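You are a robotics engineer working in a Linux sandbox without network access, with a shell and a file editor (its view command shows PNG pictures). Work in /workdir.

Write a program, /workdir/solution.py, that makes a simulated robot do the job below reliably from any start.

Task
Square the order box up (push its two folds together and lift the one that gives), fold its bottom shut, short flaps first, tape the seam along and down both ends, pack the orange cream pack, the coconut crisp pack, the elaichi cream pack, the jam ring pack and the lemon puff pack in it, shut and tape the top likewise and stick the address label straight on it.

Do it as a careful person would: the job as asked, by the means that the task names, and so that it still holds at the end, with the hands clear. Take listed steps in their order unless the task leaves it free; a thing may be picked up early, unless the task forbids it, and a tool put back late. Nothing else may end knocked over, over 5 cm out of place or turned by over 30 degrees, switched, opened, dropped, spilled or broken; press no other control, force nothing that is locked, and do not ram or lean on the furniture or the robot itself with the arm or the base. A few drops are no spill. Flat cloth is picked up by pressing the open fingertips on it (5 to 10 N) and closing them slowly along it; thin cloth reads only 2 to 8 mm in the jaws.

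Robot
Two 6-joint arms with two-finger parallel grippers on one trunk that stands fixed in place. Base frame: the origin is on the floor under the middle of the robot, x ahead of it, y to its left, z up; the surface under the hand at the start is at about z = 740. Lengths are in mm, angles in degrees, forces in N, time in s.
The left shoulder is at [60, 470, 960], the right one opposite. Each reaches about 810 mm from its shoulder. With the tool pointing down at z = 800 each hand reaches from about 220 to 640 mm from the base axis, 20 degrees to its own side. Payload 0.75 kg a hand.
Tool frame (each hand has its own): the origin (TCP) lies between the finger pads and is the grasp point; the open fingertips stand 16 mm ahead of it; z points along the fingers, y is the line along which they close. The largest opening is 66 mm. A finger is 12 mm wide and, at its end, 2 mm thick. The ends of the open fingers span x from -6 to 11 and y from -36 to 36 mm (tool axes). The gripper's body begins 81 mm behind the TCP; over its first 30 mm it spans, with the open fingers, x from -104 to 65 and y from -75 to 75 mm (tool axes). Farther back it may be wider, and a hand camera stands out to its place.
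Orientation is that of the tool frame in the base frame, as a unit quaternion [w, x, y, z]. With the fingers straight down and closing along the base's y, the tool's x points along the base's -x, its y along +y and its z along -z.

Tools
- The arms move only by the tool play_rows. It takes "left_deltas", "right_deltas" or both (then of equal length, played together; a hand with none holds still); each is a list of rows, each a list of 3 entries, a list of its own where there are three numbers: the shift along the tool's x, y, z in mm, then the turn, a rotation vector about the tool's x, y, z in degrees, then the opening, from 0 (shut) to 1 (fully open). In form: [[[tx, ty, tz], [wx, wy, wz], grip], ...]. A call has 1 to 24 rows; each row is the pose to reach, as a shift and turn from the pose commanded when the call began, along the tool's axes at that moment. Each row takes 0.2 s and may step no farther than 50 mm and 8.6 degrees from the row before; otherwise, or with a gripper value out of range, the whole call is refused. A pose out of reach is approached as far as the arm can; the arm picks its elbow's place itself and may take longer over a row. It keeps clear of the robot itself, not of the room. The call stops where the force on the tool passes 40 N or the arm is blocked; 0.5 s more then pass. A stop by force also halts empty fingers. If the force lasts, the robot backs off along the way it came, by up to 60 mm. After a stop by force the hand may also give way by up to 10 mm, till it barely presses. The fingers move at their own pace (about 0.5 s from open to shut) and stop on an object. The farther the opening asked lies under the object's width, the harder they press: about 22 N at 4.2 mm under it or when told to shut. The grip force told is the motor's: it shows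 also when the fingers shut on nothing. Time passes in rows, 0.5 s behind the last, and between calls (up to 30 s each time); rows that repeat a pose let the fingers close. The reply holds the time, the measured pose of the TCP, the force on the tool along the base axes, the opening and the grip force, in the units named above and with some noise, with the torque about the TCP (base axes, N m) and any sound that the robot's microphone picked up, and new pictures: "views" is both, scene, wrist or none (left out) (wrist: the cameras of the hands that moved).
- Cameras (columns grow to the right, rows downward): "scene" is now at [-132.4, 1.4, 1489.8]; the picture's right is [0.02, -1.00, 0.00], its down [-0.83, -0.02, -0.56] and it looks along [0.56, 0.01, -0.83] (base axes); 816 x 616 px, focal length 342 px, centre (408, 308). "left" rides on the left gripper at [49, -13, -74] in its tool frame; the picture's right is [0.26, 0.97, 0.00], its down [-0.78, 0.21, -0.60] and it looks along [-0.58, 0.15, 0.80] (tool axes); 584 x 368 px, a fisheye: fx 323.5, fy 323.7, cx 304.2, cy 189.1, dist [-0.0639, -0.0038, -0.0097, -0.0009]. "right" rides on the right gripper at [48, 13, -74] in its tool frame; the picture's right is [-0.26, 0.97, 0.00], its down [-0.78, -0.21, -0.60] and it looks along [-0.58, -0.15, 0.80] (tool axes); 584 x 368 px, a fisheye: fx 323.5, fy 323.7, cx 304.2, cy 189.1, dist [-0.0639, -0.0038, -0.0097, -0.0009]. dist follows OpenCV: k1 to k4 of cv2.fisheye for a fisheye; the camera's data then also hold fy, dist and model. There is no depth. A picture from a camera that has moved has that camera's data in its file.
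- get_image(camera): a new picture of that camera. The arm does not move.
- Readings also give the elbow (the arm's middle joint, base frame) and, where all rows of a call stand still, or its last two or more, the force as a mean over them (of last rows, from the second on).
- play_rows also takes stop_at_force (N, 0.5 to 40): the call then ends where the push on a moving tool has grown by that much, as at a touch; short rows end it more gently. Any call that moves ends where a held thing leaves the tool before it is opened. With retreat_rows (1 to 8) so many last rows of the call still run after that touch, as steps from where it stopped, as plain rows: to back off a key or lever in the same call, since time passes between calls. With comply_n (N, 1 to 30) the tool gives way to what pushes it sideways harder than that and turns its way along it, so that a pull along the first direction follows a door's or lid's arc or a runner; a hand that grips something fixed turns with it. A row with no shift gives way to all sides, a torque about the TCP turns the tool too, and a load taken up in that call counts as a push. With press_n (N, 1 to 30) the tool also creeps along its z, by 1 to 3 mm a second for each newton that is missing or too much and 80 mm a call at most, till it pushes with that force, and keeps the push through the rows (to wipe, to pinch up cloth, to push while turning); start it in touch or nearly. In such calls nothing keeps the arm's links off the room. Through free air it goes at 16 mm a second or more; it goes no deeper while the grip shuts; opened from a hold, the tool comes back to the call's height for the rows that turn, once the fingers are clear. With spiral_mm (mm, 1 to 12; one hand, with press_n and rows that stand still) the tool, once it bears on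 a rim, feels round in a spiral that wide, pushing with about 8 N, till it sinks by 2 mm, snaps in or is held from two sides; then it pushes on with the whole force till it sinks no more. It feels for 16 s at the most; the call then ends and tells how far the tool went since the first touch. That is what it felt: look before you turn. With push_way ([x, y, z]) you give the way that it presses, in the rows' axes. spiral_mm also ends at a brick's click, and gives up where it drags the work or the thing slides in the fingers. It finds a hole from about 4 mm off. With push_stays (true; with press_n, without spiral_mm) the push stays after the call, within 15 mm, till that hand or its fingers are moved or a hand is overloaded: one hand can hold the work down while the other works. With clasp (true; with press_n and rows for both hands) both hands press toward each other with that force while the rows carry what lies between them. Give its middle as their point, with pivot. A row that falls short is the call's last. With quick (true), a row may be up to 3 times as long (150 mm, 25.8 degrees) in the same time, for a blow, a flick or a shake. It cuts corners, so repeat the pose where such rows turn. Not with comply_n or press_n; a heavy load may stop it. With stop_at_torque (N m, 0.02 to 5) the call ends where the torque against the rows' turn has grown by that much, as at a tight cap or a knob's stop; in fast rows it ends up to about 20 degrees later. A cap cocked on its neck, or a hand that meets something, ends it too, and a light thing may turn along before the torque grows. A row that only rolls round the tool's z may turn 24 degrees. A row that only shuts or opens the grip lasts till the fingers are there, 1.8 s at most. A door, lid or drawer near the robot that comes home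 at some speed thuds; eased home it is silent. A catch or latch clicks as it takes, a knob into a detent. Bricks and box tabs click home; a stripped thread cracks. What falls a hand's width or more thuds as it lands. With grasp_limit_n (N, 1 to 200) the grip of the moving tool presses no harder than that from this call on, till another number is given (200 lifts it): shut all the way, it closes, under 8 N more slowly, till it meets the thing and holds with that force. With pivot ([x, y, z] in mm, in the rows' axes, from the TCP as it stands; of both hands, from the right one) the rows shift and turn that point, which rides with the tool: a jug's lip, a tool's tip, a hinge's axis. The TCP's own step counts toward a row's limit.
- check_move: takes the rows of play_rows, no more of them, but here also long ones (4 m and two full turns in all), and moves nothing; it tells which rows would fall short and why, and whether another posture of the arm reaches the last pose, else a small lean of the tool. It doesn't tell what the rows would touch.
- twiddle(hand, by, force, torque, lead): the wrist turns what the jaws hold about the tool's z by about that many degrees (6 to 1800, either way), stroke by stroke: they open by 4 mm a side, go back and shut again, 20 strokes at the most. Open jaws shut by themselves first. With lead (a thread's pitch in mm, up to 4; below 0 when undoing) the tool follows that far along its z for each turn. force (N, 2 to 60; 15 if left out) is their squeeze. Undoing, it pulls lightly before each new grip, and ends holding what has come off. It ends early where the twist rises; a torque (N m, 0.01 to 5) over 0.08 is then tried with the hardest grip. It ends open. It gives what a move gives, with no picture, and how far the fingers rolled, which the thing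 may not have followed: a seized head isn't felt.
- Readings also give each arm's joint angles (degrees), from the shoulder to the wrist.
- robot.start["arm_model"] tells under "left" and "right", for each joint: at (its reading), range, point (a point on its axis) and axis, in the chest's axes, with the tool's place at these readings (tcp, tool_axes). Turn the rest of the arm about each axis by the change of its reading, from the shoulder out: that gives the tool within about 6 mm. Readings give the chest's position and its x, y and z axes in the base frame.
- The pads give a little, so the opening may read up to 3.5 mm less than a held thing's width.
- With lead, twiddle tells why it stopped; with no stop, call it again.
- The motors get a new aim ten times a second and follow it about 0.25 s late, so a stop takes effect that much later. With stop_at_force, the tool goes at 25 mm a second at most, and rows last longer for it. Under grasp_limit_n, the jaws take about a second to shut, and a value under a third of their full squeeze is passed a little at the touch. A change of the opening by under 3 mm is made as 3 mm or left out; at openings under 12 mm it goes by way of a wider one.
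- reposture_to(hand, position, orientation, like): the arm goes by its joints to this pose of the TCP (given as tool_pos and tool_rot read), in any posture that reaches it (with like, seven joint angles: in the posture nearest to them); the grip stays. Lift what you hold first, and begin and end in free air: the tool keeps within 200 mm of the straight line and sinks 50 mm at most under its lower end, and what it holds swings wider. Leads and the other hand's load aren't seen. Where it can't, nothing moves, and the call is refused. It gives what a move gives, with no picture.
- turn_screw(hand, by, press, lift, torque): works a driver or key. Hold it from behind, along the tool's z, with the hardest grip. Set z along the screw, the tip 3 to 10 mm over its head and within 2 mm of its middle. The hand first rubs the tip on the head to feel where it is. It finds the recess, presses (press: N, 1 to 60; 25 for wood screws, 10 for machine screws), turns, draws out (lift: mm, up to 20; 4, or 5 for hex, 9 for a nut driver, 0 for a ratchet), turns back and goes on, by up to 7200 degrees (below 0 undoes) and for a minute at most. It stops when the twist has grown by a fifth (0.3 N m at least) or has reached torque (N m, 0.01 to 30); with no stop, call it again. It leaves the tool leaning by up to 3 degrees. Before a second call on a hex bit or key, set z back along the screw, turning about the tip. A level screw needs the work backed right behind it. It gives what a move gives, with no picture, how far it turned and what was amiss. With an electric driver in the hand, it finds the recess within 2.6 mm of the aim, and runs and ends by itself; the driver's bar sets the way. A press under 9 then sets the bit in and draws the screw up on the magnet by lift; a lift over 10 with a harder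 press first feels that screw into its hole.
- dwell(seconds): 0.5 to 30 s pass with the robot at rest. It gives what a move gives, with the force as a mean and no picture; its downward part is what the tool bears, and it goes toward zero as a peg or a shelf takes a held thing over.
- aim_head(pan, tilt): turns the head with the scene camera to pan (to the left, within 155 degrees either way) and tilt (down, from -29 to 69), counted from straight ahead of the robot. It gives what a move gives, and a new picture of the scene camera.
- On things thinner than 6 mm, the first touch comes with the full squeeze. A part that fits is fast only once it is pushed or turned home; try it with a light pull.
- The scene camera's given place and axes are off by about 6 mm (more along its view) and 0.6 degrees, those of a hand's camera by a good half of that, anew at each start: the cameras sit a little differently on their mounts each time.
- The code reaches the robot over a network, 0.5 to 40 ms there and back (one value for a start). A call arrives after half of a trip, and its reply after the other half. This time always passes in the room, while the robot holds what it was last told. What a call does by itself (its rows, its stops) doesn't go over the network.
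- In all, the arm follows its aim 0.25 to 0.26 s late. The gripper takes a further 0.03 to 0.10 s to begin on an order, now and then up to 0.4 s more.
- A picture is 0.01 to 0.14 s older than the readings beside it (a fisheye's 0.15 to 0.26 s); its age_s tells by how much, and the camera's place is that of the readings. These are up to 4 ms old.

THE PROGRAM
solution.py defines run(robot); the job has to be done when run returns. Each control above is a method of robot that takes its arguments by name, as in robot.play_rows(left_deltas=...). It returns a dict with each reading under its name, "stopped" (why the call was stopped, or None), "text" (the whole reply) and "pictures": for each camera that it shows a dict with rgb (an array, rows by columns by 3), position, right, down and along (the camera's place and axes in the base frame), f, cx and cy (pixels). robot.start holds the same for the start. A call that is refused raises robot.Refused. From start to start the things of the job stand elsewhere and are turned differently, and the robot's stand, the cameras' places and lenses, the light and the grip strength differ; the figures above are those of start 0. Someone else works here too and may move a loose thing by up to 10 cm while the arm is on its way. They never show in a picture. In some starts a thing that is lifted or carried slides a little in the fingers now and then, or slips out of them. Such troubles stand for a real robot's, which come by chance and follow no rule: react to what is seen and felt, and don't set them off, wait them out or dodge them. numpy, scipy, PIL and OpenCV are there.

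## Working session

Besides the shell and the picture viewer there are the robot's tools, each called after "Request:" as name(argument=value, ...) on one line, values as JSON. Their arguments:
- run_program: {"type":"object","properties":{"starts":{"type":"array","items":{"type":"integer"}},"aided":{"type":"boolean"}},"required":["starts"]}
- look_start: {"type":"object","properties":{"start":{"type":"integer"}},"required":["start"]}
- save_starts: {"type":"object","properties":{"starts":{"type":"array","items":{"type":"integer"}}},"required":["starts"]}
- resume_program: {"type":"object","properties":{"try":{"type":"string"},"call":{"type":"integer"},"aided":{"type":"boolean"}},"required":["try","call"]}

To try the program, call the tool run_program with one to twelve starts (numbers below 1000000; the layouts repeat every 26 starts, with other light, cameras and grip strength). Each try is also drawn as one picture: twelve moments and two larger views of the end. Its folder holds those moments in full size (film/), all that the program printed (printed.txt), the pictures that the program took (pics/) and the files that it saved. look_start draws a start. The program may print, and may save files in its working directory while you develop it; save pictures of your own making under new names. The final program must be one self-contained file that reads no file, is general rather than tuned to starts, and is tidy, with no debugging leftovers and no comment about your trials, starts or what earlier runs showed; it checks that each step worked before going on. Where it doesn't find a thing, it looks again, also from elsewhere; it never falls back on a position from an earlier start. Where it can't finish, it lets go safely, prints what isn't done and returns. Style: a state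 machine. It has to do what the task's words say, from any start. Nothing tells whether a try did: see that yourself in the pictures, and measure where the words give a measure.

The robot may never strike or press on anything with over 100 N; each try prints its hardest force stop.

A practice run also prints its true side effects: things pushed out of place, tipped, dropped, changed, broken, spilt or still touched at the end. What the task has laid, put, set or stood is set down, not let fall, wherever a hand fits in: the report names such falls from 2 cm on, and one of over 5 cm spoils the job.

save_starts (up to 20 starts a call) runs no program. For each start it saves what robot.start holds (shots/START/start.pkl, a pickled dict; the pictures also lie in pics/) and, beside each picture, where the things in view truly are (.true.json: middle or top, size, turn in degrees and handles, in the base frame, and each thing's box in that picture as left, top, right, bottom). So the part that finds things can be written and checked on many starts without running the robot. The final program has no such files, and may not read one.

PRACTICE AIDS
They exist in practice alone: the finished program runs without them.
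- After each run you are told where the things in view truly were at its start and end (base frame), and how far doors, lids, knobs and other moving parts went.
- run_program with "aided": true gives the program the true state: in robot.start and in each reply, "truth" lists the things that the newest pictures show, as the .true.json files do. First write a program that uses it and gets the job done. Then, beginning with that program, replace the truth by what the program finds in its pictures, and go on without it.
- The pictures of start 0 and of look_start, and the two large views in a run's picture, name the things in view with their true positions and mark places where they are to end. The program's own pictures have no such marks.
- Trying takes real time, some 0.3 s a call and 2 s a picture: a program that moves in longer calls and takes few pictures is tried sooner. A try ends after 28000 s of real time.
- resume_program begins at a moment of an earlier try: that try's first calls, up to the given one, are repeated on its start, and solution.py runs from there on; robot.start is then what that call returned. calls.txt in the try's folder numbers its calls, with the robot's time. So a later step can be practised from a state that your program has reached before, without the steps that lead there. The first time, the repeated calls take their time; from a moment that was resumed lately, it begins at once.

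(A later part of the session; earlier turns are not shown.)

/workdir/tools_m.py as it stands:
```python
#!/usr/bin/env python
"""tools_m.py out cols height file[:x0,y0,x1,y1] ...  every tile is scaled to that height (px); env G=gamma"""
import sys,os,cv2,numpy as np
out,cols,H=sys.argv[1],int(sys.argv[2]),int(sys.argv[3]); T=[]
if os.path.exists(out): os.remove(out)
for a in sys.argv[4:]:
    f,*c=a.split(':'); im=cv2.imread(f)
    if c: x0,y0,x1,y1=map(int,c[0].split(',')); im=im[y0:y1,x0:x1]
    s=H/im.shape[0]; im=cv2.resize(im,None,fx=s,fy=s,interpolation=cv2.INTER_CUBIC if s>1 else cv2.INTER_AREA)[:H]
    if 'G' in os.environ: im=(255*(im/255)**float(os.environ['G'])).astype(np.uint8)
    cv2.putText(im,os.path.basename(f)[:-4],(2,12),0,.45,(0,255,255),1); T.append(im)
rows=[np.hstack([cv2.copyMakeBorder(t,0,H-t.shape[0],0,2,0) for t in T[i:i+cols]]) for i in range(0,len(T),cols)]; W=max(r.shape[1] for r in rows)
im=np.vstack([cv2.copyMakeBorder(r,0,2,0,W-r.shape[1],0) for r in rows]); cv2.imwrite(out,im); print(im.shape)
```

Request:
run_program(starts=[20,21,22,23,24,25,500,501,502,503,504,505])

```text
start 20: the program ran to its end; ended at 1481 s after 937 calls; force stops 0; side effects: none; picture: runs/103_start20/film.png
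truly, at the start (base frame, mm): order box middle [468.0, 120.0, 742.0], turned -90.0 degrees; orange cream pack middle [358.0, 351.0, 766.0], turned -85.0 degrees; order box inside top [421.0, 120.0, 833.0], turned -90.0 degrees; coconut crisp pack middle [422.0, 362.0, 766.0], turned -88.0 degrees; elaichi cream pack middle [486.0, 361.0, 766.0], turned -84.0 degrees; jam ring pack middle [549.0, 372.0, 766.0], turned -87.0 degrees; lemon puff pack middle [614.0, 370.0, 766.0], turned -85.0 degrees; address label middle [687.0, -190.0, 815.0], turned -90.0 degrees; order box back bottom flap middle [370.0, -60.0, 752.0], turned to 0.0 degrees (shut 90.0, open 0.0); order box back wall middle [468.0, -60.0, 752.0], turned to 178.0 degrees (shut 90.0, open 0.0); order box front bottom flap middle [370.0, 120.0, 742.0], turned to 0.0 degrees (shut 90.0, open 0.0); order box left bottom flap middle [374.0, 160.0, 749.0], turned to 0.0 degrees (shut 90.0, open 0.0); order tray middle [486.0, 364.0, 746.0], turned -86.0 degrees; order box left wall middle [468.0, 160.0, 749.0], turned to 2.0 degrees (shut 90.0, open 0.0); order box back top flap middle [567.0, -60.0, 752.0], turned to 0.0 degrees (shut 90.0, open 0.0); order box front top flap middle [567.0, 120.0, 742.0], turned to 0.0 degrees (shut 90.0, open 0.0)
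truly, at the end (base frame, mm): order box middle [512.0, 6.0, 795.0], turned -92.0 degrees; orange cream pack middle [425.0, -94.0, 769.0], turned -4.0 degrees; coconut crisp pack middle [425.0, -34.0, 769.0], turned -2.0 degrees; jam ring pack middle [430.0, -38.0, 813.0], turned -2.0 degrees; lemon puff pack middle [429.0, 24.0, 809.0], turned -2.0 degrees; address label middle [462.0, 10.0, 850.0], turned -2.0 degrees
truly, parts that move: order box back bottom flap turns from 90 (shut) to 0 (open) degrees: 0 at the start, 0 to 90.3 on the way, 90 at the end; order box back wall turns from 90 (shut) to 0 (open) degrees: 178 at the start, 45 to 178 on the way, 88.3 at the end; order box front bottom flap turns from 90 (shut) to 0 (open) degrees: 0 at the start, 0 to 90.3 on the way, 90 at the end; order box left bottom flap turns from 90 (shut) to 0 (open) degrees: 0 at the start, -4.7 to 144.6 on the way, 89.7 at the end; order box left wall turns from 90 (shut) to 0 (open) degrees: 2 at the start, 2 to 135 on the way, 91.7 at the end; order box back top flap turns from 90 (shut) to 0 (open) degrees: 0 at the start, -0.9 to 90.3 on the way, 89.7 at the end; order box front top flap turns from 90 (shut) to 0 (open) degrees: 0 at the start, -1.4 to 90.3 on the way, 90.1 at the end; order box left top flap turns from 90 (shut) to 0 (open) degrees: 0 at the start, -5.1 to 144.2 on the way, 89.8 at the end
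The box is packed, taped and labelled.

start 21: the program ran to its end; ended at 1557 s after 995 calls; force stops 0; side effects: none; picture: runs/103_start21/film.png
truly, at the start (base frame, mm): order box middle [411.0, 165.0, 742.0], turned -91.0 degrees; orange cream pack middle [325.0, 399.0, 766.0], turned -86.0 degrees; order box inside top [364.0, 165.0, 833.0], turned -91.0 degrees; coconut crisp pack middle [389.0, 408.0, 766.0], turned -89.0 degrees; elaichi cream pack middle [453.0, 406.0, 766.0], turned -85.0 degrees; jam ring pack middle [517.0, 415.0, 766.0], turned -88.0 degrees; lemon puff pack middle [581.0, 412.0, 766.0], turned -86.0 degrees; address label middle [651.0, -141.0, 815.0], turned -89.0 degrees; order box back bottom flap middle [310.0, -14.0, 752.0], turned to 0.0 degrees (shut 90.0, open 0.0); order box back wall middle [409.0, -15.0, 752.0], turned to 178.0 degrees (shut 90.0, open 0.0); order box front bottom flap middle [312.0, 166.0, 742.0], turned to 0.0 degrees (shut 90.0, open 0.0); order tray middle [453.0, 409.0, 746.0], turned -87.0 degrees; order box left bottom flap middle [316.0, 206.0, 749.0], turned to 0.0 degrees (shut 90.0, open 0.0); order box back top flap middle [508.0, -16.0, 752.0], turned to 0.0 degrees (shut 90.0, open 0.0); order box left wall middle [411.0, 205.0, 749.0], turned to 2.0 degrees (shut 90.0, open 0.0); order box front top flap middle [509.0, 164.0, 742.0], turned to 0.0 degrees (shut 90.0, open 0.0)
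truly, at the end (base frame, mm): order box middle [499.0, 44.0, 795.0], turned -87.0 degrees; orange cream pack middle [416.0, -61.0, 769.0], turned 3.0 degrees; coconut crisp pack middle [416.0, -4.0, 769.0], turned 3.0 degrees; jam ring pack middle [417.0, -8.0, 813.0], turned 2.0 degrees; lemon puff pack middle [410.0, 56.0, 809.0], turned 3.0 degrees; address label middle [451.0, 45.0, 851.0], turned 2.0 degrees; order tray middle [453.0, 409.0, 746.0], turned -87.0 degrees; red tape gun middle [426.0, -300.0, 769.0], turned 11.0 degrees
truly, parts that move: order box back bottom flap turns from 90 (shut) to 0 (open) degrees: 0 at the start, 0 to 90.3 on the way, 90 at the end; order box back wall turns from 90 (shut) to 0 (open) degrees: 178 at the start, 45 to 178 on the way, 88.2 at the end; order box front bottom flap turns from 90 (shut) to 0 (open) degrees: 0 at the start, 0 to 90.3 on the way, 90 at the end; order box left bottom flap turns from 90 (shut) to 0 (open) degrees: 0 at the start, -5.1 to 145 on the way, 89.7 at the end; order box back top flap turns from 90 (shut) to 0 (open) degrees: 0 at the start, -1.6 to 90.3 on the way, 89.7 at the end; order box left wall turns from 90 (shut) to 0 (open) degrees: 2 at the start, 2 to 135 on the way, 91.8 at the end; order box front top flap turns from 90 (shut) to 0 (open) degrees: 0 at the start, -0.6 to 90.3 on the way, 90.1 at the end; order box left top flap turns from 90 (shut) to 0 (open) degrees: 0 at the start, -6.2 to 144.7 on the way, 89.8 at the end
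pack: stopped in row 3 (left hand): the held thing left the tool
The box is packed, taped and labelled.

start 22: the program ran to its end; ended at 1501 s after 976 calls; force stops 0; side effects: none; picture: runs/103_start22/film.png
truly, at the start (base frame, mm): order box middle [465.0, 125.0, 742.0], turned -96.0 degrees; orange cream pack middle [378.0, 372.0, 766.0], turned -85.0 degrees; order box inside top [418.0, 129.0, 833.0], turned -96.0 degrees; coconut crisp pack middle [441.0, 382.0, 766.0], turned -88.0 degrees; elaichi cream pack middle [505.0, 381.0, 766.0], turned -84.0 degrees; jam ring pack middle [569.0, 391.0, 766.0], turned -87.0 degrees; lemon puff pack middle [633.0, 390.0, 766.0], turned -85.0 degrees; address label middle [718.0, -187.0, 815.0], turned -90.0 degrees; order box back bottom flap middle [349.0, -45.0, 752.0], turned to 0.0 degrees (shut 90.0, open 0.0); order box back wall middle [447.0, -54.0, 752.0], turned to 178.0 degrees (shut 90.0, open 0.0); order box front bottom flap middle [366.0, 134.0, 742.0], turned to 0.0 degrees (shut 90.0, open 0.0); order box back top flap middle [546.0, -64.0, 752.0], turned to 0.0 degrees (shut 90.0, open 0.0); order box left bottom flap middle [374.0, 174.0, 749.0], turned to 0.0 degrees (shut 90.0, open 0.0); order box left wall middle [469.0, 165.0, 749.0], turned to 2.0 degrees (shut 90.0, open 0.0); order box front top flap middle [563.0, 115.0, 742.0], turned to 0.0 degrees (shut 90.0, open 0.0); order box left top flap middle [563.0, 156.0, 749.0], turned to 0.0 degrees (shut 90.0, open 0.0)
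truly, at the end (base frame, mm): order box middle [511.0, 41.0, 795.0], turned -92.0 degrees; orange cream pack middle [431.0, -60.0, 769.0], turned -4.0 degrees; coconut crisp pack middle [429.0, -5.0, 769.0], turned -3.0 degrees; jam ring pack middle [429.0, -4.0, 813.0], turned -2.0 degrees; lemon puff pack middle [431.0, 57.0, 809.0], turned -2.0 degrees; address label middle [468.0, 45.0, 850.0], turned -4.0 degrees
truly, parts that move: order box back bottom flap turns from 90 (shut) to 0 (open) degrees: 0 at the start, 0 to 90.3 on the way, 90 at the end; order box back wall turns from 90 (shut) to 0 (open) degrees: 178 at the start, 45 to 178 on the way, 88.2 at the end; order box front bottom flap turns from 90 (shut) to 0 (open) degrees: 0 at the start, 0 to 90.3 on the way, 90 at the end; order box back top flap turns from 90 (shut) to 0 (open) degrees: 0 at the start, -2.6 to 90.3 on the way, 89.7 at the end; order box left bottom flap turns from 90 (shut) to 0 (open) degrees: 0 at the start, -4.2 to 145 on the way, 89.7 at the end; order box left wall turns from 90 (shut) to 0 (open) degrees: 2 at the start, 2 to 135 on the way, 91.8 at the end; order box front top flap turns from 90 (shut) to 0 (open) degrees: 0 at the start, -1.3 to 90.3 on the way, 90.1 at the end; order box left top flap turns from 90 (shut) to 0 (open) degrees: 0 at the start, -4.9 to 144.7 on the way, 89.8 at the end
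park_gun: stopped (right hand): the held thing left the tool
The box is packed, taped and labelled.

start 23: the program ran to its end; ended at 2215 s after 1589 calls; force stops 0; side effects: order gun on the floor; picture: runs/103_start23/film.png
truly, at the start (base frame, mm): order box middle [466.0, 82.0, 742.0], turned -81.0 degrees; orange cream pack middle [367.0, 421.0, 766.0], turned -97.0 degrees; order box inside top [419.0, 75.0, 833.0], turned -81.0 degrees; coconut crisp pack middle [432.0, 418.0, 766.0], turned -100.0 degrees; elaichi cream pack middle [494.0, 404.0, 766.0], turned -96.0 degrees; jam ring pack middle [559.0, 401.0, 766.0], turned -99.0 degrees; lemon puff pack middle [621.0, 387.0, 766.0], turned -97.0 degrees; address label middle [711.0, -194.0, 815.0], turned -86.0 degrees; order box front bottom flap middle [368.0, 67.0, 742.0], turned to 0.0 degrees (shut 90.0, open 0.0); order box left bottom flap middle [366.0, 107.0, 749.0], turned to 0.0 degrees (shut 90.0, open 0.0); order box back bottom flap middle [395.0, -111.0, 752.0], turned to 0.0 degrees (shut 90.0, open 0.0); order box left wall middle [460.0, 122.0, 749.0], turned to 2.0 degrees (shut 90.0, open 0.0); order box back wall middle [493.0, -96.0, 752.0], turned to 178.0 degrees (shut 90.0, open 0.0); order tray middle [495.0, 407.0, 746.0], turned -98.0 degrees; order box front top flap middle [564.0, 97.0, 742.0], turned to 0.0 degrees (shut 90.0, open 0.0); order box left top flap middle [554.0, 136.0, 749.0], turned to 0.0 degrees (shut 90.0, open 0.0)
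truly, at the end (base frame, mm): address label middle [451.0, 36.0, 850.0], turned -2.0 degrees; order tray middle [495.0, 407.0, 746.0], turned -98.0 degrees
truly, parts that move: order box front bottom flap turns from 90 (shut) to 0 (open) degrees: 0 at the start, 0 to 90.3 on the way, 90 at the end; order box left bottom flap turns from 90 (shut) to 0 (open) degrees: 0 at the start, -5 to 145.2 on the way, 89.7 at the end; order box back bottom flap turns from 90 (shut) to 0 (open) degrees: 0 at the start, 0 to 90.3 on the way, 90 at the end; order box left wall turns from 90 (shut) to 0 (open) degrees: 2 at the start, 2 to 135 on the way, 91.3 at the end; order box back wall turns from 90 (shut) to 0 (open) degrees: 178 at the start, 45 to 178 on the way, 88.7 at the end; order box front top flap turns from 90 (shut) to 0 (open) degrees: 0 at the start, -1.1 to 90.3 on the way, 90.1 at the end; order box left top flap turns from 90 (shut) to 0 (open) degrees: 0 at the start, -6.3 to 144.8 on the way, 89.9 at the end; order box back top flap turns from 90 (shut) to 0 (open) degrees: 0 at the start, -3.5 to 90.3 on the way, 89.7 at the end
tape_seam: stopped (right hand): the held thing left the tool
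check_tape: stopped (right hand): the held thing left the tool
return_gun: stopped (right hand): the held thing left the tool
return_gun: the tape gun is not to be seen
return_gun: the tape gun is not to be seen
return_gun: the tape gun is not to be seen
return_gun: the tape gun is not to be seen
return_gun: the tape gun is not to be seen
return_gun: the tape gun is not to be seen
return_gun: the tape gun is not to be seen
Not done: put the tape gun back

start 24: the program ran to its end; ended at 1513 s after 949 calls; force stops 0; side effects: none; picture: runs/103_start24/film.png
truly, at the start (base frame, mm): order box middle [482.0, 126.0, 742.0], turned -90.0 degrees; orange cream pack middle [363.0, 368.0, 766.0], turned -91.0 degrees; order box inside top [435.0, 127.0, 833.0], turned -90.0 degrees; coconut crisp pack middle [427.0, 372.0, 766.0], turned -94.0 degrees; elaichi cream pack middle [491.0, 363.0, 766.0], turned -90.0 degrees; jam ring pack middle [555.0, 367.0, 766.0], turned -93.0 degrees; lemon puff pack middle [619.0, 358.0, 766.0], turned -91.0 degrees; address label middle [702.0, -189.0, 815.0], turned -90.0 degrees; order tray middle [491.0, 366.0, 746.0], turned -92.0 degrees; order box back bottom flap middle [382.0, -53.0, 752.0], turned to 0.0 degrees (shut 90.0, open 0.0); order box front bottom flap middle [383.0, 127.0, 742.0], turned to 0.0 degrees (shut 90.0, open 0.0); order box left bottom flap middle [387.0, 167.0, 749.0], turned to 0.0 degrees (shut 90.0, open 0.0); order box back wall middle [481.0, -54.0, 752.0], turned to 178.0 degrees (shut 90.0, open 0.0); order box left wall middle [482.0, 166.0, 749.0], turned to 2.0 degrees (shut 90.0, open 0.0); order box left top flap middle [577.0, 166.0, 749.0], turned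 to 0.0 degrees (shut 90.0, open 0.0); order box back top flap middle [579.0, -54.0, 752.0], turned to 0.0 degrees (shut 90.0, open 0.0)
truly, at the end (base frame, mm): order box middle [503.0, 30.0, 795.0], turned -89.0 degrees; orange cream pack middle [425.0, -74.0, 769.0], turned 1.0 degrees; coconut crisp pack middle [421.0, -15.0, 769.0], turned 1.0 degrees; jam ring pack middle [421.0, -18.0, 813.0], turned 1.0 degrees; lemon puff pack middle [418.0, 45.0, 809.0], turned 1.0 degrees; address label middle [458.0, 32.0, 851.0], turned 1.0 degrees
truly, parts that move: order box back bottom flap turns from 90 (shut) to 0 (open) degrees: 0 at the start, 0 to 90.3 on the way, 90 at the end; order box front bottom flap turns from 90 (shut) to 0 (open) degrees: 0 at the start, 0 to 90.3 on the way, 90 at the end; order box left bottom flap turns from 90 (shut) to 0 (open) degrees: 0 at the start, -4.6 to 144.9 on the way, 89.7 at the end; order box back wall turns from 90 (shut) to 0 (open) degrees: 178 at the start, 45 to 178 on the way, 88.2 at the end; order box left wall turns from 90 (shut) to 0 (open) degrees: 2 at the start, 2 to 135 on the way, 91.8 at the end; order box left top flap turns from 90 (shut) to 0 (open) degrees: 0 at the start, -5.9 to 144.5 on the way, 89.8 at the end; order box back top flap turns from 90 (shut) to 0 (open) degrees: 0 at the start, -0.7 to 90.3 on the way, 89.7 at the end; order box front top flap turns from 90 (shut) to 0 (open) degrees: 0 at the start, -0.9 to 90.3 on the way, 90.1 at the end
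The box is packed, taped and labelled.

start 25: the program ran to its end; ended at 1549 s after 987 calls; force stops 0; side effects: none; picture: runs/103_start25/film.png
truly, at the start (base frame, mm): order box middle [457.0, 83.0, 742.0], turned -94.0 degrees; orange cream pack middle [353.0, 387.0, 766.0], turned -85.0 degrees; order box inside top [410.0, 86.0, 833.0], turned -94.0 degrees; coconut crisp pack middle [417.0, 398.0, 766.0], turned -88.0 degrees; elaichi cream pack middle [481.0, 397.0, 766.0], turned -84.0 degrees; jam ring pack middle [544.0, 408.0, 766.0], turned -87.0 degrees; lemon puff pack middle [609.0, 406.0, 766.0], turned -85.0 degrees; address label middle [687.0, -190.0, 815.0], turned -90.0 degrees; order box front bottom flap middle [358.0, 89.0, 742.0], turned to 0.0 degrees (shut 90.0, open 0.0); order box back bottom flap middle [346.0, -90.0, 752.0], turned to 0.0 degrees (shut 90.0, open 0.0); order box left bottom flap middle [365.0, 129.0, 749.0], turned to 0.0 degrees (shut 90.0, open 0.0); order box back wall middle [445.0, -97.0, 752.0], turned to 178.0 degrees (shut 90.0, open 0.0); order box left wall middle [460.0, 123.0, 749.0], turned to 2.0 degrees (shut 90.0, open 0.0); order tray middle [481.0, 400.0, 746.0], turned -86.0 degrees; order box front top flap middle [556.0, 76.0, 742.0], turned to 0.0 degrees (shut 90.0, open 0.0); order box back top flap middle [543.0, -104.0, 752.0], turned to 0.0 degrees (shut 90.0, open 0.0)
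truly, at the end (base frame, mm): order box middle [512.0, 12.0, 795.0], turned -91.0 degrees; orange cream pack middle [430.0, -91.0, 769.0], turned -3.0 degrees; order box inside top [420.0, 14.0, 748.0], turned -91.0 degrees; coconut crisp pack middle [431.0, -32.0, 769.0], turned 0.0 degrees; jam ring pack middle [429.0, -35.0, 813.0], turned 0.0 degrees; lemon puff pack middle [428.0, 27.0, 809.0], turned 0.0 degrees; address label middle [468.0, 13.0, 851.0], turned -2.0 degrees; order tray middle [481.0, 400.0, 746.0], turned -86.0 degrees
truly, parts that move: order box front bottom flap turns from 90 (shut) to 0 (open) degrees: 0 at the start, 0 to 90.3 on the way, 90 at the end; order box back bottom flap turns from 90 (shut) to 0 (open) degrees: 0 at the start, 0 to 90.3 on the way, 90 at the end; order box left bottom flap turns from 90 (shut) to 0 (open) degrees: 0 at the start, -5.3 to 145 on the way, 89.7 at the end; order box back wall turns from 90 (shut) to 0 (open) degrees: 178 at the start, 45 to 178 on the way, 88.4 at the end; order box left wall turns from 90 (shut) to 0 (open) degrees: 2 at the start, 2 to 135 on the way, 91.6 at the end; order box front top flap turns from 90 (shut) to 0 (open) degrees: 0 at the start, -0.7 to 90.2 on the way, 90.1 at the end; order box back top flap turns from 90 (shut) to 0 (open) degrees: 0 at the start, -1.2 to 90.3 on the way, 89.7 at the end; order box left top flap turns from 90 (shut) to 0 (open) degrees: 0 at the start, -5.7 to 144.1 on the way, 89.8 at the end
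pack: stopped in row 5 (left hand): the held thing left the tool
The box is packed, taped and labelled.

start 500: the program ran to its end; ended at 1489 s after 948 calls; force stops 0; side effects: none; picture: runs/103_start500/film.png
truly, at the start (base frame, mm): orange cream pack middle [325.0, 427.0, 766.0], turned -84.0 degrees; order box inside top [375.0, 192.0, 833.0], turned -88.0 degrees; coconut crisp pack middle [388.0, 439.0, 766.0], turned -87.0 degrees; elaichi cream pack middle [452.0, 438.0, 766.0], turned -83.0 degrees; jam ring pack middle [515.0, 450.0, 766.0], turned -86.0 degrees; lemon puff pack middle [580.0, 450.0, 766.0], turned -84.0 degrees; address label middle [637.0, -140.0, 815.0], turned -90.0 degrees; order box back bottom flap middle [328.0, 10.0, 752.0], turned to 0.0 degrees (shut 90.0, open 0.0); order box back wall middle [427.0, 13.0, 752.0], turned to 178.0 degrees (shut 90.0, open 0.0); order box front bottom flap middle [323.0, 190.0, 742.0], turned to 0.0 degrees (shut 90.0, open 0.0); order box left bottom flap middle [326.0, 231.0, 749.0], turned to 0.0 degrees (shut 90.0, open 0.0); order box back top flap middle [526.0, 16.0, 752.0], turned to 0.0 degrees (shut 90.0, open 0.0); order box left wall middle [421.0, 233.0, 749.0], turned to 2.0 degrees (shut 90.0, open 0.0); order box front top flap middle [521.0, 196.0, 742.0], turned to 0.0 degrees (shut 90.0, open 0.0); order tray middle [452.0, 441.0, 746.0], turned -85.0 degrees; order box left top flap middle [516.0, 236.0, 749.0], turned to 0.0 degrees (shut 90.0, open 0.0)
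truly, at the end (base frame, mm): order box middle [505.0, 25.0, 795.0], turned -91.0 degrees; orange cream pack middle [420.0, -78.0, 769.0], turned -2.0 degrees; coconut crisp pack middle [423.0, -21.0, 769.0], turned 0.0 degrees; jam ring pack middle [424.0, -23.0, 813.0], turned 0.0 degrees; lemon puff pack middle [420.0, 39.0, 809.0], turned 0.0 degrees; address label middle [457.0, 31.0, 851.0], turned -1.0 degrees; order tray middle [452.0, 441.0, 746.0], turned -85.0 degrees
truly, parts that move: order box back bottom flap turns from 90 (shut) to 0 (open) degrees: 0 at the start, 0 to 90.3 on the way, 90 at the end; order box back wall turns from 90 (shut) to 0 (open) degrees: 178 at the start, 45 to 178 on the way, 88.6 at the end; order box front bottom flap turns from 90 (shut) to 0 (open) degrees: 0 at the start, -0.1 to 90.3 on the way, 90 at the end; order box left bottom flap turns from 90 (shut) to 0 (open) degrees: 0 at the start, -4.2 to 145 on the way, 89.7 at the end; order box back top flap turns from 90 (shut) to 0 (open) degrees: 0 at the start, -0.8 to 90.3 on the way, 89.7 at the end; order box left wall turns from 90 (shut) to 0 (open) degrees: 2 at the start, 2 to 135 on the way, 91.4 at the end; order box front top flap turns from 90 (shut) to 0 (open) degrees: 0 at the start, -0.7 to 90.3 on the way, 90.1 at the end; order box left top flap turns from 90 (shut) to 0 (open) degrees: 0 at the start, -4.7 to 145.1 on the way, 89.9 at the end
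The box is packed, taped and labelled.

start 501: the program ran to its end; ended at 1600 s after 1039 calls; force stops 0; side effects: none; picture: runs/103_start501/film.png
truly, at the start (base frame, mm): order box middle [406.0, 130.0, 742.0], turned -100.0 degrees; orange cream pack middle [321.0, 413.0, 766.0], turned -86.0 degrees; order box inside top [360.0, 138.0, 833.0], turned -100.0 degrees; coconut crisp pack middle [384.0, 423.0, 766.0], turned -89.0 degrees; elaichi cream pack middle [449.0, 420.0, 766.0], turned -85.0 degrees; jam ring pack middle [512.0, 429.0, 766.0], turned -88.0 degrees; lemon puff pack middle [577.0, 427.0, 766.0], turned -86.0 degrees; address label middle [660.0, -140.0, 815.0], turned -95.0 degrees; order box back bottom flap middle [279.0, -31.0, 752.0], turned to 0.0 degrees (shut 90.0, open 0.0); order box front bottom flap middle [309.0, 146.0, 742.0], turned to 0.0 degrees (shut 90.0, open 0.0); order box back wall middle [376.0, -47.0, 752.0], turned to 178.0 degrees (shut 90.0, open 0.0); order box left bottom flap middle [319.0, 185.0, 749.0], turned to 0.0 degrees (shut 90.0, open 0.0); order box left wall middle [413.0, 169.0, 749.0], turned to 2.0 degrees (shut 90.0, open 0.0); order box back top flap middle [474.0, -64.0, 752.0], turned to 0.0 degrees (shut 90.0, open 0.0); order box front top flap middle [504.0, 113.0, 742.0], turned to 0.0 degrees (shut 90.0, open 0.0); order box left top flap middle [507.0, 154.0, 749.0], turned to 0.0 degrees (shut 90.0, open 0.0)
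truly, at the end (base frame, mm): order box middle [496.0, 46.0, 795.0], turned -89.0 degrees; orange cream pack middle [414.0, -60.0, 771.0], turned 3.0 degrees; coconut crisp pack middle [414.0, -3.0, 769.0], turned 2.0 degrees; jam ring pack middle [413.0, -6.0, 813.0], turned 2.0 degrees; lemon puff pack middle [413.0, 61.0, 809.0], turned 2.0 degrees; address label middle [450.0, 49.0, 851.0], turned 1.0 degrees; order tray middle [449.0, 423.0, 746.0], turned -87.0 degrees
truly, parts that move: order box back bottom flap turns from 90 (shut) to 0 (open) degrees: 0 at the start, 0 to 90.3 on the way, 90 at the end; order box front bottom flap turns from 90 (shut) to 0 (open) degrees: 0 at the start, 0 to 90.3 on the way, 90 at the end; order box back wall turns from 90 (shut) to 0 (open) degrees: 178 at the start, 45 to 178 on the way, 88.7 at the end; order box left bottom flap turns from 90 (shut) to 0 (open) degrees: 0 at the start, -4.6 to 144.8 on the way, 89.7 at the end; order box left wall turns from 90 (shut) to 0 (open) degrees: 2 at the start, 2 to 135 on the way, 91.3 at the end; order box back top flap turns from 90 (shut) to 0 (open) degrees: 0 at the start, -1.6 to 90.3 on the way, 89.7 at the end; order box front top flap turns from 90 (shut) to 0 (open) degrees: 0 at the start, -1.1 to 90.3 on the way, 90.1 at the end; order box left top flap turns from 90 (shut) to 0 (open) degrees: 0 at the start, -5.1 to 145 on the way, 89.9 at the end
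tape_seam: stopped (right hand): the held thing left the tool
pack: stopped (left hand): the held thing left the tool
pack: the elaichi cream pack has been moved
The box is packed, taped and labelled.

start 502: the program ran to its end; ended at 1761 s after 1157 calls; force stops 0; side effects: none; picture: runs/103_start502/film.png
truly, at the start (base frame, mm): order box middle [454.0, 101.0, 742.0], turned -86.0 degrees; orange cream pack middle [377.0, 357.0, 766.0], turned -81.0 degrees; order box inside top [407.0, 98.0, 833.0], turned -86.0 degrees; coconut crisp pack middle [440.0, 371.0, 766.0], turned -84.0 degrees; elaichi cream pack middle [504.0, 374.0, 766.0], turned -80.0 degrees; jam ring pack middle [567.0, 388.0, 766.0], turned -83.0 degrees; lemon puff pack middle [631.0, 391.0, 766.0], turned -81.0 degrees; address label middle [680.0, -188.0, 815.0], turned -90.0 degrees; order box back bottom flap middle [367.0, -85.0, 752.0], turned to 0.0 degrees (shut 90.0, open 0.0); order box front bottom flap middle [356.0, 94.0, 742.0], turned to 0.0 degrees (shut 90.0, open 0.0); order box left bottom flap middle [357.0, 134.0, 749.0], turned to 0.0 degrees (shut 90.0, open 0.0); order box back wall middle [466.0, -79.0, 752.0], turned to 178.0 degrees (shut 90.0, open 0.0); order box left wall middle [452.0, 141.0, 749.0], turned to 2.0 degrees (shut 90.0, open 0.0); order tray middle [504.0, 377.0, 746.0], turned -82.0 degrees; order box back top flap middle [565.0, -73.0, 752.0], turned to 0.0 degrees (shut 90.0, open 0.0); order box front top flap middle [553.0, 107.0, 742.0], turned to 0.0 degrees (shut 90.0, open 0.0)
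truly, at the end (base frame, mm): order box middle [513.0, 19.0, 795.0], turned -93.0 degrees; orange cream pack middle [427.0, -79.0, 769.0], turned -3.0 degrees; order box inside top [421.0, 24.0, 748.0], turned -93.0 degrees; coconut crisp pack middle [427.0, -20.0, 769.0], turned -3.0 degrees; jam ring pack middle [427.0, -22.0, 813.0], turned -3.0 degrees; lemon puff pack middle [428.0, 39.0, 809.0], turned -3.0 degrees; address label middle [465.0, 24.0, 850.0], turned -3.0 degrees
truly, parts that move: order box back bottom flap turns from 90 (shut) to 0 (open) degrees: 0 at the start, 0 to 90.3 on the way, 90 at the end; order box front bottom flap turns from 90 (shut) to 0 (open) degrees: 0 at the start, 0 to 90.3 on the way, 90 at the end; order box left bottom flap turns from 90 (shut) to 0 (open) degrees: 0 at the start, -5.2 to 145 on the way, 89.7 at the end; order box back wall turns from 90 (shut) to 0 (open) degrees: 178 at the start, 45 to 178 on the way, 88.4 at the end; order box left wall turns from 90 (shut) to 0 (open) degrees: 2 at the start, 2 to 135 on the way, 91.6 at the end; order box back top flap turns from 90 (shut) to 0 (open) degrees: 0 at the start, -2.5 to 90.3 on the way, 89.3 at the end; order box front top flap turns from 90 (shut) to 0 (open) degrees: 0 at the start, -0.4 to 90.3 on the way, 90 at the end; order box left top flap turns from 90 (shut) to 0 (open) degrees: 0 at the start, -6.8 to 144.7 on the way, 89.7 at the end
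tape_seam: the tape has not caught on the flaps
Tape is missing: onto seam
The box is packed, taped and labelled.

start 503: the program ran to its end; ended at 1486 s after 945 calls; force stops 0; side effects: none; picture: runs/103_start503/film.png
truly, at the start (base frame, mm): order box middle [463.0, 106.0, 742.0], turned -86.0 degrees; orange cream pack middle [348.0, 369.0, 766.0], turned -89.0 degrees; order box inside top [416.0, 103.0, 833.0], turned -86.0 degrees; coconut crisp pack middle [412.0, 375.0, 766.0], turned -92.0 degrees; elaichi cream pack middle [476.0, 370.0, 766.0], turned -88.0 degrees; jam ring pack middle [540.0, 376.0, 766.0], turned -91.0 degrees; lemon puff pack middle [604.0, 370.0, 766.0], turned -89.0 degrees; address label middle [698.0, -192.0, 815.0], turned -89.0 degrees; order box back bottom flap middle [377.0, -80.0, 752.0], turned to 0.0 degrees (shut 90.0, open 0.0); order box front bottom flap middle [364.0, 100.0, 742.0], turned to 0.0 degrees (shut 90.0, open 0.0); order box left bottom flap middle [365.0, 140.0, 749.0], turned to 0.0 degrees (shut 90.0, open 0.0); order box back wall middle [475.0, -73.0, 752.0], turned to 178.0 degrees (shut 90.0, open 0.0); order box left wall middle [460.0, 146.0, 749.0], turned to 2.0 degrees (shut 90.0, open 0.0); order tray middle [476.0, 373.0, 746.0], turned -90.0 degrees; order box back top flap middle [574.0, -66.0, 752.0], turned to 0.0 degrees (shut 90.0, open 0.0); order box front top flap middle [561.0, 113.0, 742.0], turned to 0.0 degrees (shut 90.0, open 0.0)
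truly, at the end (base frame, mm): order box middle [506.0, 10.0, 795.0], turned -92.0 degrees; orange cream pack middle [420.0, -90.0, 769.0], turned -2.0 degrees; coconut crisp pack middle [422.0, -30.0, 769.0], turned -2.0 degrees; jam ring pack middle [424.0, -34.0, 813.0], turned -2.0 degrees; lemon puff pack middle [426.0, 27.0, 809.0], turned -1.0 degrees; address label middle [462.0, 12.0, 851.0], turned -2.0 degrees; order tray middle [476.0, 373.0, 746.0], turned -90.0 degrees
truly, parts that move: order box back bottom flap turns from 90 (shut) to 0 (open) degrees: 0 at the start, 0 to 90.3 on the way, 90 at the end; order box front bottom flap turns from 90 (shut) to 0 (open) degrees: 0 at the start, 0 to 90.3 on the way, 90 at the end; order box left bottom flap turns from 90 (shut) to 0 (open) degrees: 0 at the start, -4.3 to 145.1 on the way, 89.7 at the end; order box back wall turns from 90 (shut) to 0 (open) degrees: 178 at the start, 45 to 178 on the way, 88.3 at the end; order box left wall turns from 90 (shut) to 0 (open) degrees: 2 at the start, 2 to 135 on the way, 91.7 at the end; order box back top flap turns from 90 (shut) to 0 (open) degrees: 0 at the start, -2.6 to 90.3 on the way, 89.6 at the end; order box front top flap turns from 90 (shut) to 0 (open) degrees: 0 at the start, -1.2 to 90.3 on the way, 90.1 at the end; order box left top flap turns from 90 (shut) to 0 (open) degrees: 0 at the start, -5.4 to 144.7 on the way, 89.8 at the end
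The box is packed, taped and labelled.

start 504: the program ran to its end; ended at 1658 s after 1068 calls; force stops 0; side effects: none; picture: runs/103_start504/film.png
truly, at the start (base frame, mm): order box middle [467.0, 78.0, 742.0], turned -91.0 degrees; orange cream pack middle [357.0, 372.0, 766.0], turned -88.0 degrees; order box inside top [420.0, 79.0, 833.0], turned -91.0 degrees; coconut crisp pack middle [421.0, 379.0, 766.0], turned -91.0 degrees; elaichi cream pack middle [485.0, 374.0, 766.0], turned -87.0 degrees; jam ring pack middle [549.0, 380.0, 766.0], turned -90.0 degrees; lemon puff pack middle [613.0, 375.0, 766.0], turned -88.0 degrees; address label middle [687.0, -190.0, 815.0], turned -90.0 degrees; order box back bottom flap middle [365.0, -100.0, 752.0], turned to 0.0 degrees (shut 90.0, open 0.0); order box front bottom flap middle [368.0, 80.0, 742.0], turned to 0.0 degrees (shut 90.0, open 0.0); order box back wall middle [464.0, -102.0, 752.0], turned to 178.0 degrees (shut 90.0, open 0.0); order box left bottom flap middle [373.0, 120.0, 749.0], turned to 0.0 degrees (shut 90.0, open 0.0); order box left wall middle [468.0, 118.0, 749.0], turned to 2.0 degrees (shut 90.0, open 0.0); order tray middle [485.0, 377.0, 746.0], turned -89.0 degrees; order box back top flap middle [562.0, -104.0, 752.0], turned to 0.0 degrees (shut 90.0, open 0.0); order box front top flap middle [566.0, 76.0, 742.0], turned to 0.0 degrees (shut 90.0, open 0.0)
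truly, at the end (base frame, mm): order box middle [507.0, 25.0, 795.0], turned -94.0 degrees; orange cream pack middle [423.0, -71.0, 769.0], turned -2.0 degrees; coconut crisp pack middle [425.0, -16.0, 769.0], turned -3.0 degrees; jam ring pack middle [423.0, -19.0, 813.0], turned -3.0 degrees; lemon puff pack middle [424.0, 43.0, 809.0], turned -3.0 degrees; address label middle [464.0, 29.0, 851.0], turned -5.0 degrees; order tray middle [485.0, 377.0, 746.0], turned -89.0 degrees
truly, parts that move: order box back bottom flap turns from 90 (shut) to 0 (open) degrees: 0 at the start, 0 to 90.3 on the way, 90 at the end; order box front bottom flap turns from 90 (shut) to 0 (open) degrees: 0 at the start, 0 to 90.3 on the way, 90 at the end; order box back wall turns from 90 (shut) to 0 (open) degrees: 178 at the start, 45 to 178 on the way, 88.8 at the end; order box left bottom flap turns from 90 (shut) to 0 (open) degrees: 0 at the start, -3.8 to 145.1 on the way, 89.7 at the end; order box left wall turns from 90 (shut) to 0 (open) degrees: 2 at the start, 2 to 135 on the way, 91.2 at the end; order box back top flap turns from 90 (shut) to 0 (open) degrees: 0 at the start, -1.6 to 90.3 on the way, 89 at the end; order box front top flap turns from 90 (shut) to 0 (open) degrees: 0 at the start, -0.6 to 90.3 on the way, 90 at the end; order box left top flap turns from 90 (shut) to 0 (open) degrees: 0 at the start, -5.4 to 144.5 on the way, 89.8 at the end
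Tape is missing: up first end
The box is packed, taped and labelled.

start 505: the program ran to its end; ended at 1490 s after 953 calls; force stops 0; side effects: none; picture: runs/103_start505/film.png
truly, at the start (base frame, mm): order box middle [409.0, 113.0, 742.0], turned -100.0 degrees; orange cream pack middle [309.0, 359.0, 766.0], turned -85.0 degrees; order box inside top [363.0, 121.0, 833.0], turned -100.0 degrees; coconut crisp pack middle [372.0, 369.0, 766.0], turned -88.0 degrees; elaichi cream pack middle [437.0, 367.0, 766.0], turned -84.0 degrees; jam ring pack middle [500.0, 377.0, 766.0], turned -87.0 degrees; lemon puff pack middle [564.0, 375.0, 766.0], turned -85.0 degrees; address label middle [637.0, -190.0, 815.0], turned -90.0 degrees; order box back bottom flap middle [280.0, -46.0, 752.0], turned to 0.0 degrees (shut 90.0, open 0.0); order box front bottom flap middle [312.0, 131.0, 742.0], turned to 0.0 degrees (shut 90.0, open 0.0); order box back wall middle [377.0, -64.0, 752.0], turned to 178.0 degrees (shut 90.0, open 0.0); order box left bottom flap middle [323.0, 169.0, 749.0], turned to 0.0 degrees (shut 90.0, open 0.0); order box left wall middle [416.0, 153.0, 749.0], turned to 2.0 degrees (shut 90.0, open 0.0); order box back top flap middle [474.0, -82.0, 752.0], turned to 0.0 degrees (shut 90.0, open 0.0); order box front top flap middle [506.0, 95.0, 742.0], turned to 0.0 degrees (shut 90.0, open 0.0); order box left top flap middle [509.0, 136.0, 749.0], turned to 0.0 degrees (shut 90.0, open 0.0)
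truly, at the end (base frame, mm): order box middle [508.0, 31.0, 795.0], turned -95.0 degrees; orange cream pack middle [417.0, -64.0, 769.0], turned -5.0 degrees; coconut crisp pack middle [423.0, -6.0, 769.0], turned -4.0 degrees; jam ring pack middle [426.0, -9.0, 813.0], turned -5.0 degrees; lemon puff pack middle [427.0, 56.0, 809.0], turned -4.0 degrees; address label middle [461.0, 36.0, 850.0], turned -5.0 degrees; order tray middle [436.0, 370.0, 746.0], turned -86.0 degrees; red tape gun middle [412.0, -314.0, 769.0], turned -14.0 degrees
truly, parts that move: order box back bottom flap turns from 90 (shut) to 0 (open) degrees: 0 at the start, 0 to 90.3 on the way, 90 at the end; order box front bottom flap turns from 90 (shut) to 0 (open) degrees: 0 at the start, 0 to 90.3 on the way, 90 at the end; order box back wall turns from 90 (shut) to 0 (open) degrees: 178 at the start, 45 to 178 on the way, 88.3 at the end; order box left bottom flap turns from 90 (shut) to 0 (open) degrees: 0 at the start, -4.7 to 145.2 on the way, 89.7 at the end; order box left wall turns from 90 (shut) to 0 (open) degrees: 2 at the start, 2 to 135 on the way, 91.7 at the end; order box back top flap turns from 90 (shut) to 0 (open) degrees: 0 at the start, -1.1 to 90.3 on the way, 89.7 at the end; order box front top flap turns from 90 (shut) to 0 (open) degrees: 0 at the start, -0.5 to 90.3 on the way, 90 at the end; order box left top flap turns from 90 (shut) to 0 (open) degrees: 0 at the start, -5.6 to 144.5 on the way, 89.8 at the end
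The box is packed, taped and labelled.
```

```bash
cd /workdir; ls runs/103_start23/pics | awk -F_ '$1>930 && $1<1260' | grep png | tr '\n' ' '; ls runs/103_start23/film; ls runs/103_start23/pics | grep png | wc -l; ls runs/103_start23/pics | grep png | sed -n '100,260p' | tr '\n' ' '
```

```text
1002_scene.png 1008_scene.png 1020_scene.png 1022_scene.png 1029_scene.png 1045_scene.png 1050_scene.png 1063_scene.png 1065_scene.png 1070_right.png 1095_scene.png 1097_scene.png 1101_right.png 1129_scene.png 1131_scene.png 1135_scene.png 1139_left.png 1146_left.png 1154_left.png 1162_left.png 1169_right.png 1175_right.png 1182_right.png 1190_right.png 1199_scene.png 1201_scene.png 1205_scene.png 1209_left.png 1216_left.png 1224_left.png 1232_left.png 1239_right.png 1245_right.png 1252_right.png 976_scene.png 982_right.png 988_scene.png 996_scene.png 00_0s.png
01_637s.png
02_1043s.png
03_1251s.png
04_1491s.png
05_1553s.png
06_1696s.png
07_1844s.png
08_1920s.png
09_1994s.png
10_2137s.png
11_2215s.png
220
1449_right.png 1455_right.png 1462_right.png 1470_right.png 1479_scene.png 147_scene.png 1481_scene.png 1485_scene.png 1489_left.png 1496_left.png 1504_left.png 1512_left.png 1519_right.png 1525_right.png 152_scene.png 1532_right.png 1540_right.png 1549_scene.png 1551_scene.png 1555_scene.png 1559_left.png 1566_left.png 1574_left.png 157_scene.png 1582_left.png 1589_right.png 1595_right.png 1602_right.png 1610_right.png 163_scene.png 187_scene.png 195_scene.png 213_scene.png 216_scene.png 224_scene.png 238_scene.png 240_scene.png 249_scene.png 258_scene.png 263_scene.png 272_scene.png 283_scene.png 296_scene.png 307_scene.png 318_scene.png 320_scene.png 322_scene.png 328_right.png 340_scene.png 352_scene.png 363_scene.png 376_scene.png 397_scene.png 463_scene.png 468_right.png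 474_scene.png 482_scene.png 490_scene.png 501_scene.png 515_scene.png 517_scene.png 520_scene.png 525_left.png 528_left.png 534_scene.png 540_scene.png 548_left.png 550_scene.png 553_scene.png 561_left.png 564_left.png 570_scene.png 576_scene.png 584_left.png 586_scene.png 589_scene.png 597_left.png 600_left.png 606_scene.png 612_scene.png 620_left.png 622_scene.png 625_scene.png 633_left.png 636_left.png 642_scene.png 648_scene.png 656_left.png 658_scene.png 661_scene.png 668_left.png 671_left.png 677_scene.png 683_scene.png 691_left.png 693_scene.png 701_scene.png 710_scene.png 715_scene.png 724_scene.png 736_scene.png 755_scene.png 770_scene.png 772_scene.png 774_scene.png 780_right.png 792_scene.png 806_scene.png 808_scene.png 810_scene.png 815_right.png 851_scene.png 859_right.png 871_scene.png 888_scene.png 899_scene.png 920_scene.png 976_scene.png 982_right.png 988_scene.png 996_scene.png 
```

View /workdir/runs/103_start23/film.png

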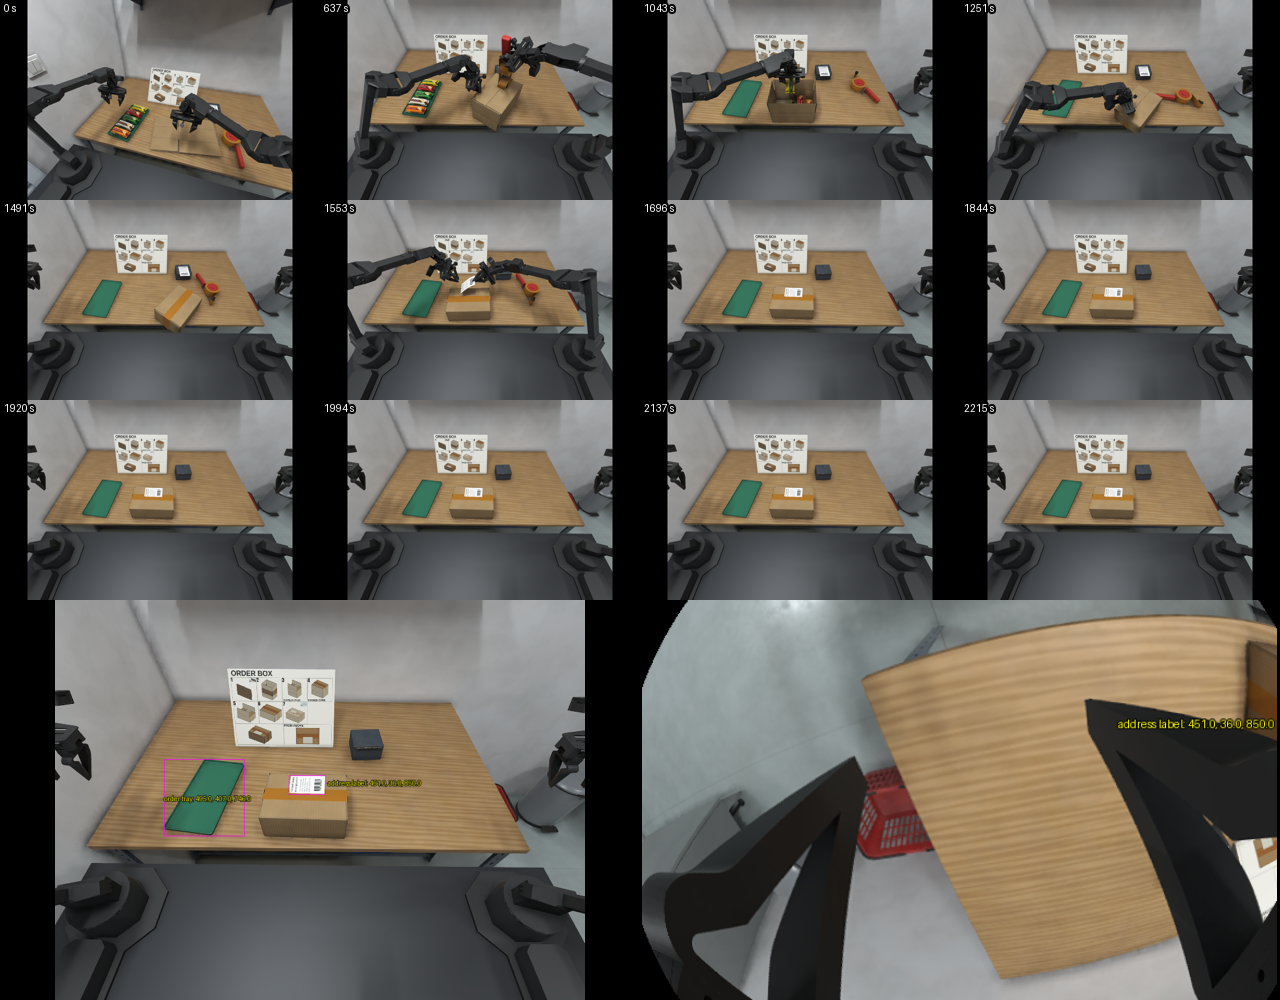

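```bash
cd /workdir; P=runs/103_start23/pics; ./tools_m.py tmp/m.png 3 300 $P/1065_scene.png:380,120,816,400 $P/1070_right.png $P/1095_scene.png:380,120,816,400 $P/1101_right.png $P/1129_scene.png:380,120,816,400 $P/1169_right.png; awk '$1>=1040 && $1<=1112' runs/103_start23/calls.txt | awk '{printf "%s:%s:%s ", $1,$2,substr($4,1,4)}'
```

```text
(604, 1425, 3)
1040:1634.8:repo 1041:1635.6:repo 1042:1636.4:repo 1043:1638.2:play 1044:1639.0:repo 1045:1639.8:repo 1046:1640.7:repo 1047:1641.5:repo 1048:1642.3:repo 1049:1643.1:repo 1050:1643.9:repo 1051:1644.7:repo 1052:1645.5:repo 1053:1646.3:repo 1054:1647.7:play 1055:1648.5:repo 1056:1649.3:repo 1057:1650.1:repo 1058:1651.6:repo 1059:1653.0:repo 1060:1654.0:dwel 1061:1654.0:get_ 1062:1655.2:dwel 1063:1655.2:get_ 1064:1656.2:play 1065:1657.8:repo 1066:1658.9:dwel 1067:1658.9:get_ 1068:1666.6:repo 1069:1667.8:repo 1070:1668.5:repo 1071:1669.3:repo 1072:1670.1:repo 1073:1670.9:repo 1074:1672.6:play 1075:1674.0:repo 1076:1675.4:repo 1077:1676.2:repo 1078:1677.1:repo 1079:1678.5:repo 1080:1679.4:repo 1081:1680.3:repo 1082:1681.2:repo 1083:1682.0:repo 1084:1683.4:repo 1085:1684.7:repo 1086:1686.0:repo 1087:1686.8:repo 1088:1687.5:repo 1089:1689.0:play 1090:1689.8:repo 1091:1691.1:play 1092:1692.6:repo 1093:1694.1:repo 1094:1695.1:dwel 1095:1695.1:get_ 1096:1696.2:dwel 1097:1696.2:get_ 1098:1697.0:repo 1099:1697.8:repo 1100:1698.8:dwel 1101:1698.8:get_ 1102:1700.1:repo 1103:1701.3:repo 1104:1702.4:dwel 1105:1702.4:get_ 1106:1703.7:repo 1107:1704.9:repo 1108:1706.3:repo 1109:1707.8:repo 1110:1709.2:repo 1111:1710.2:dwel 1112:1710.2:get_ 
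```

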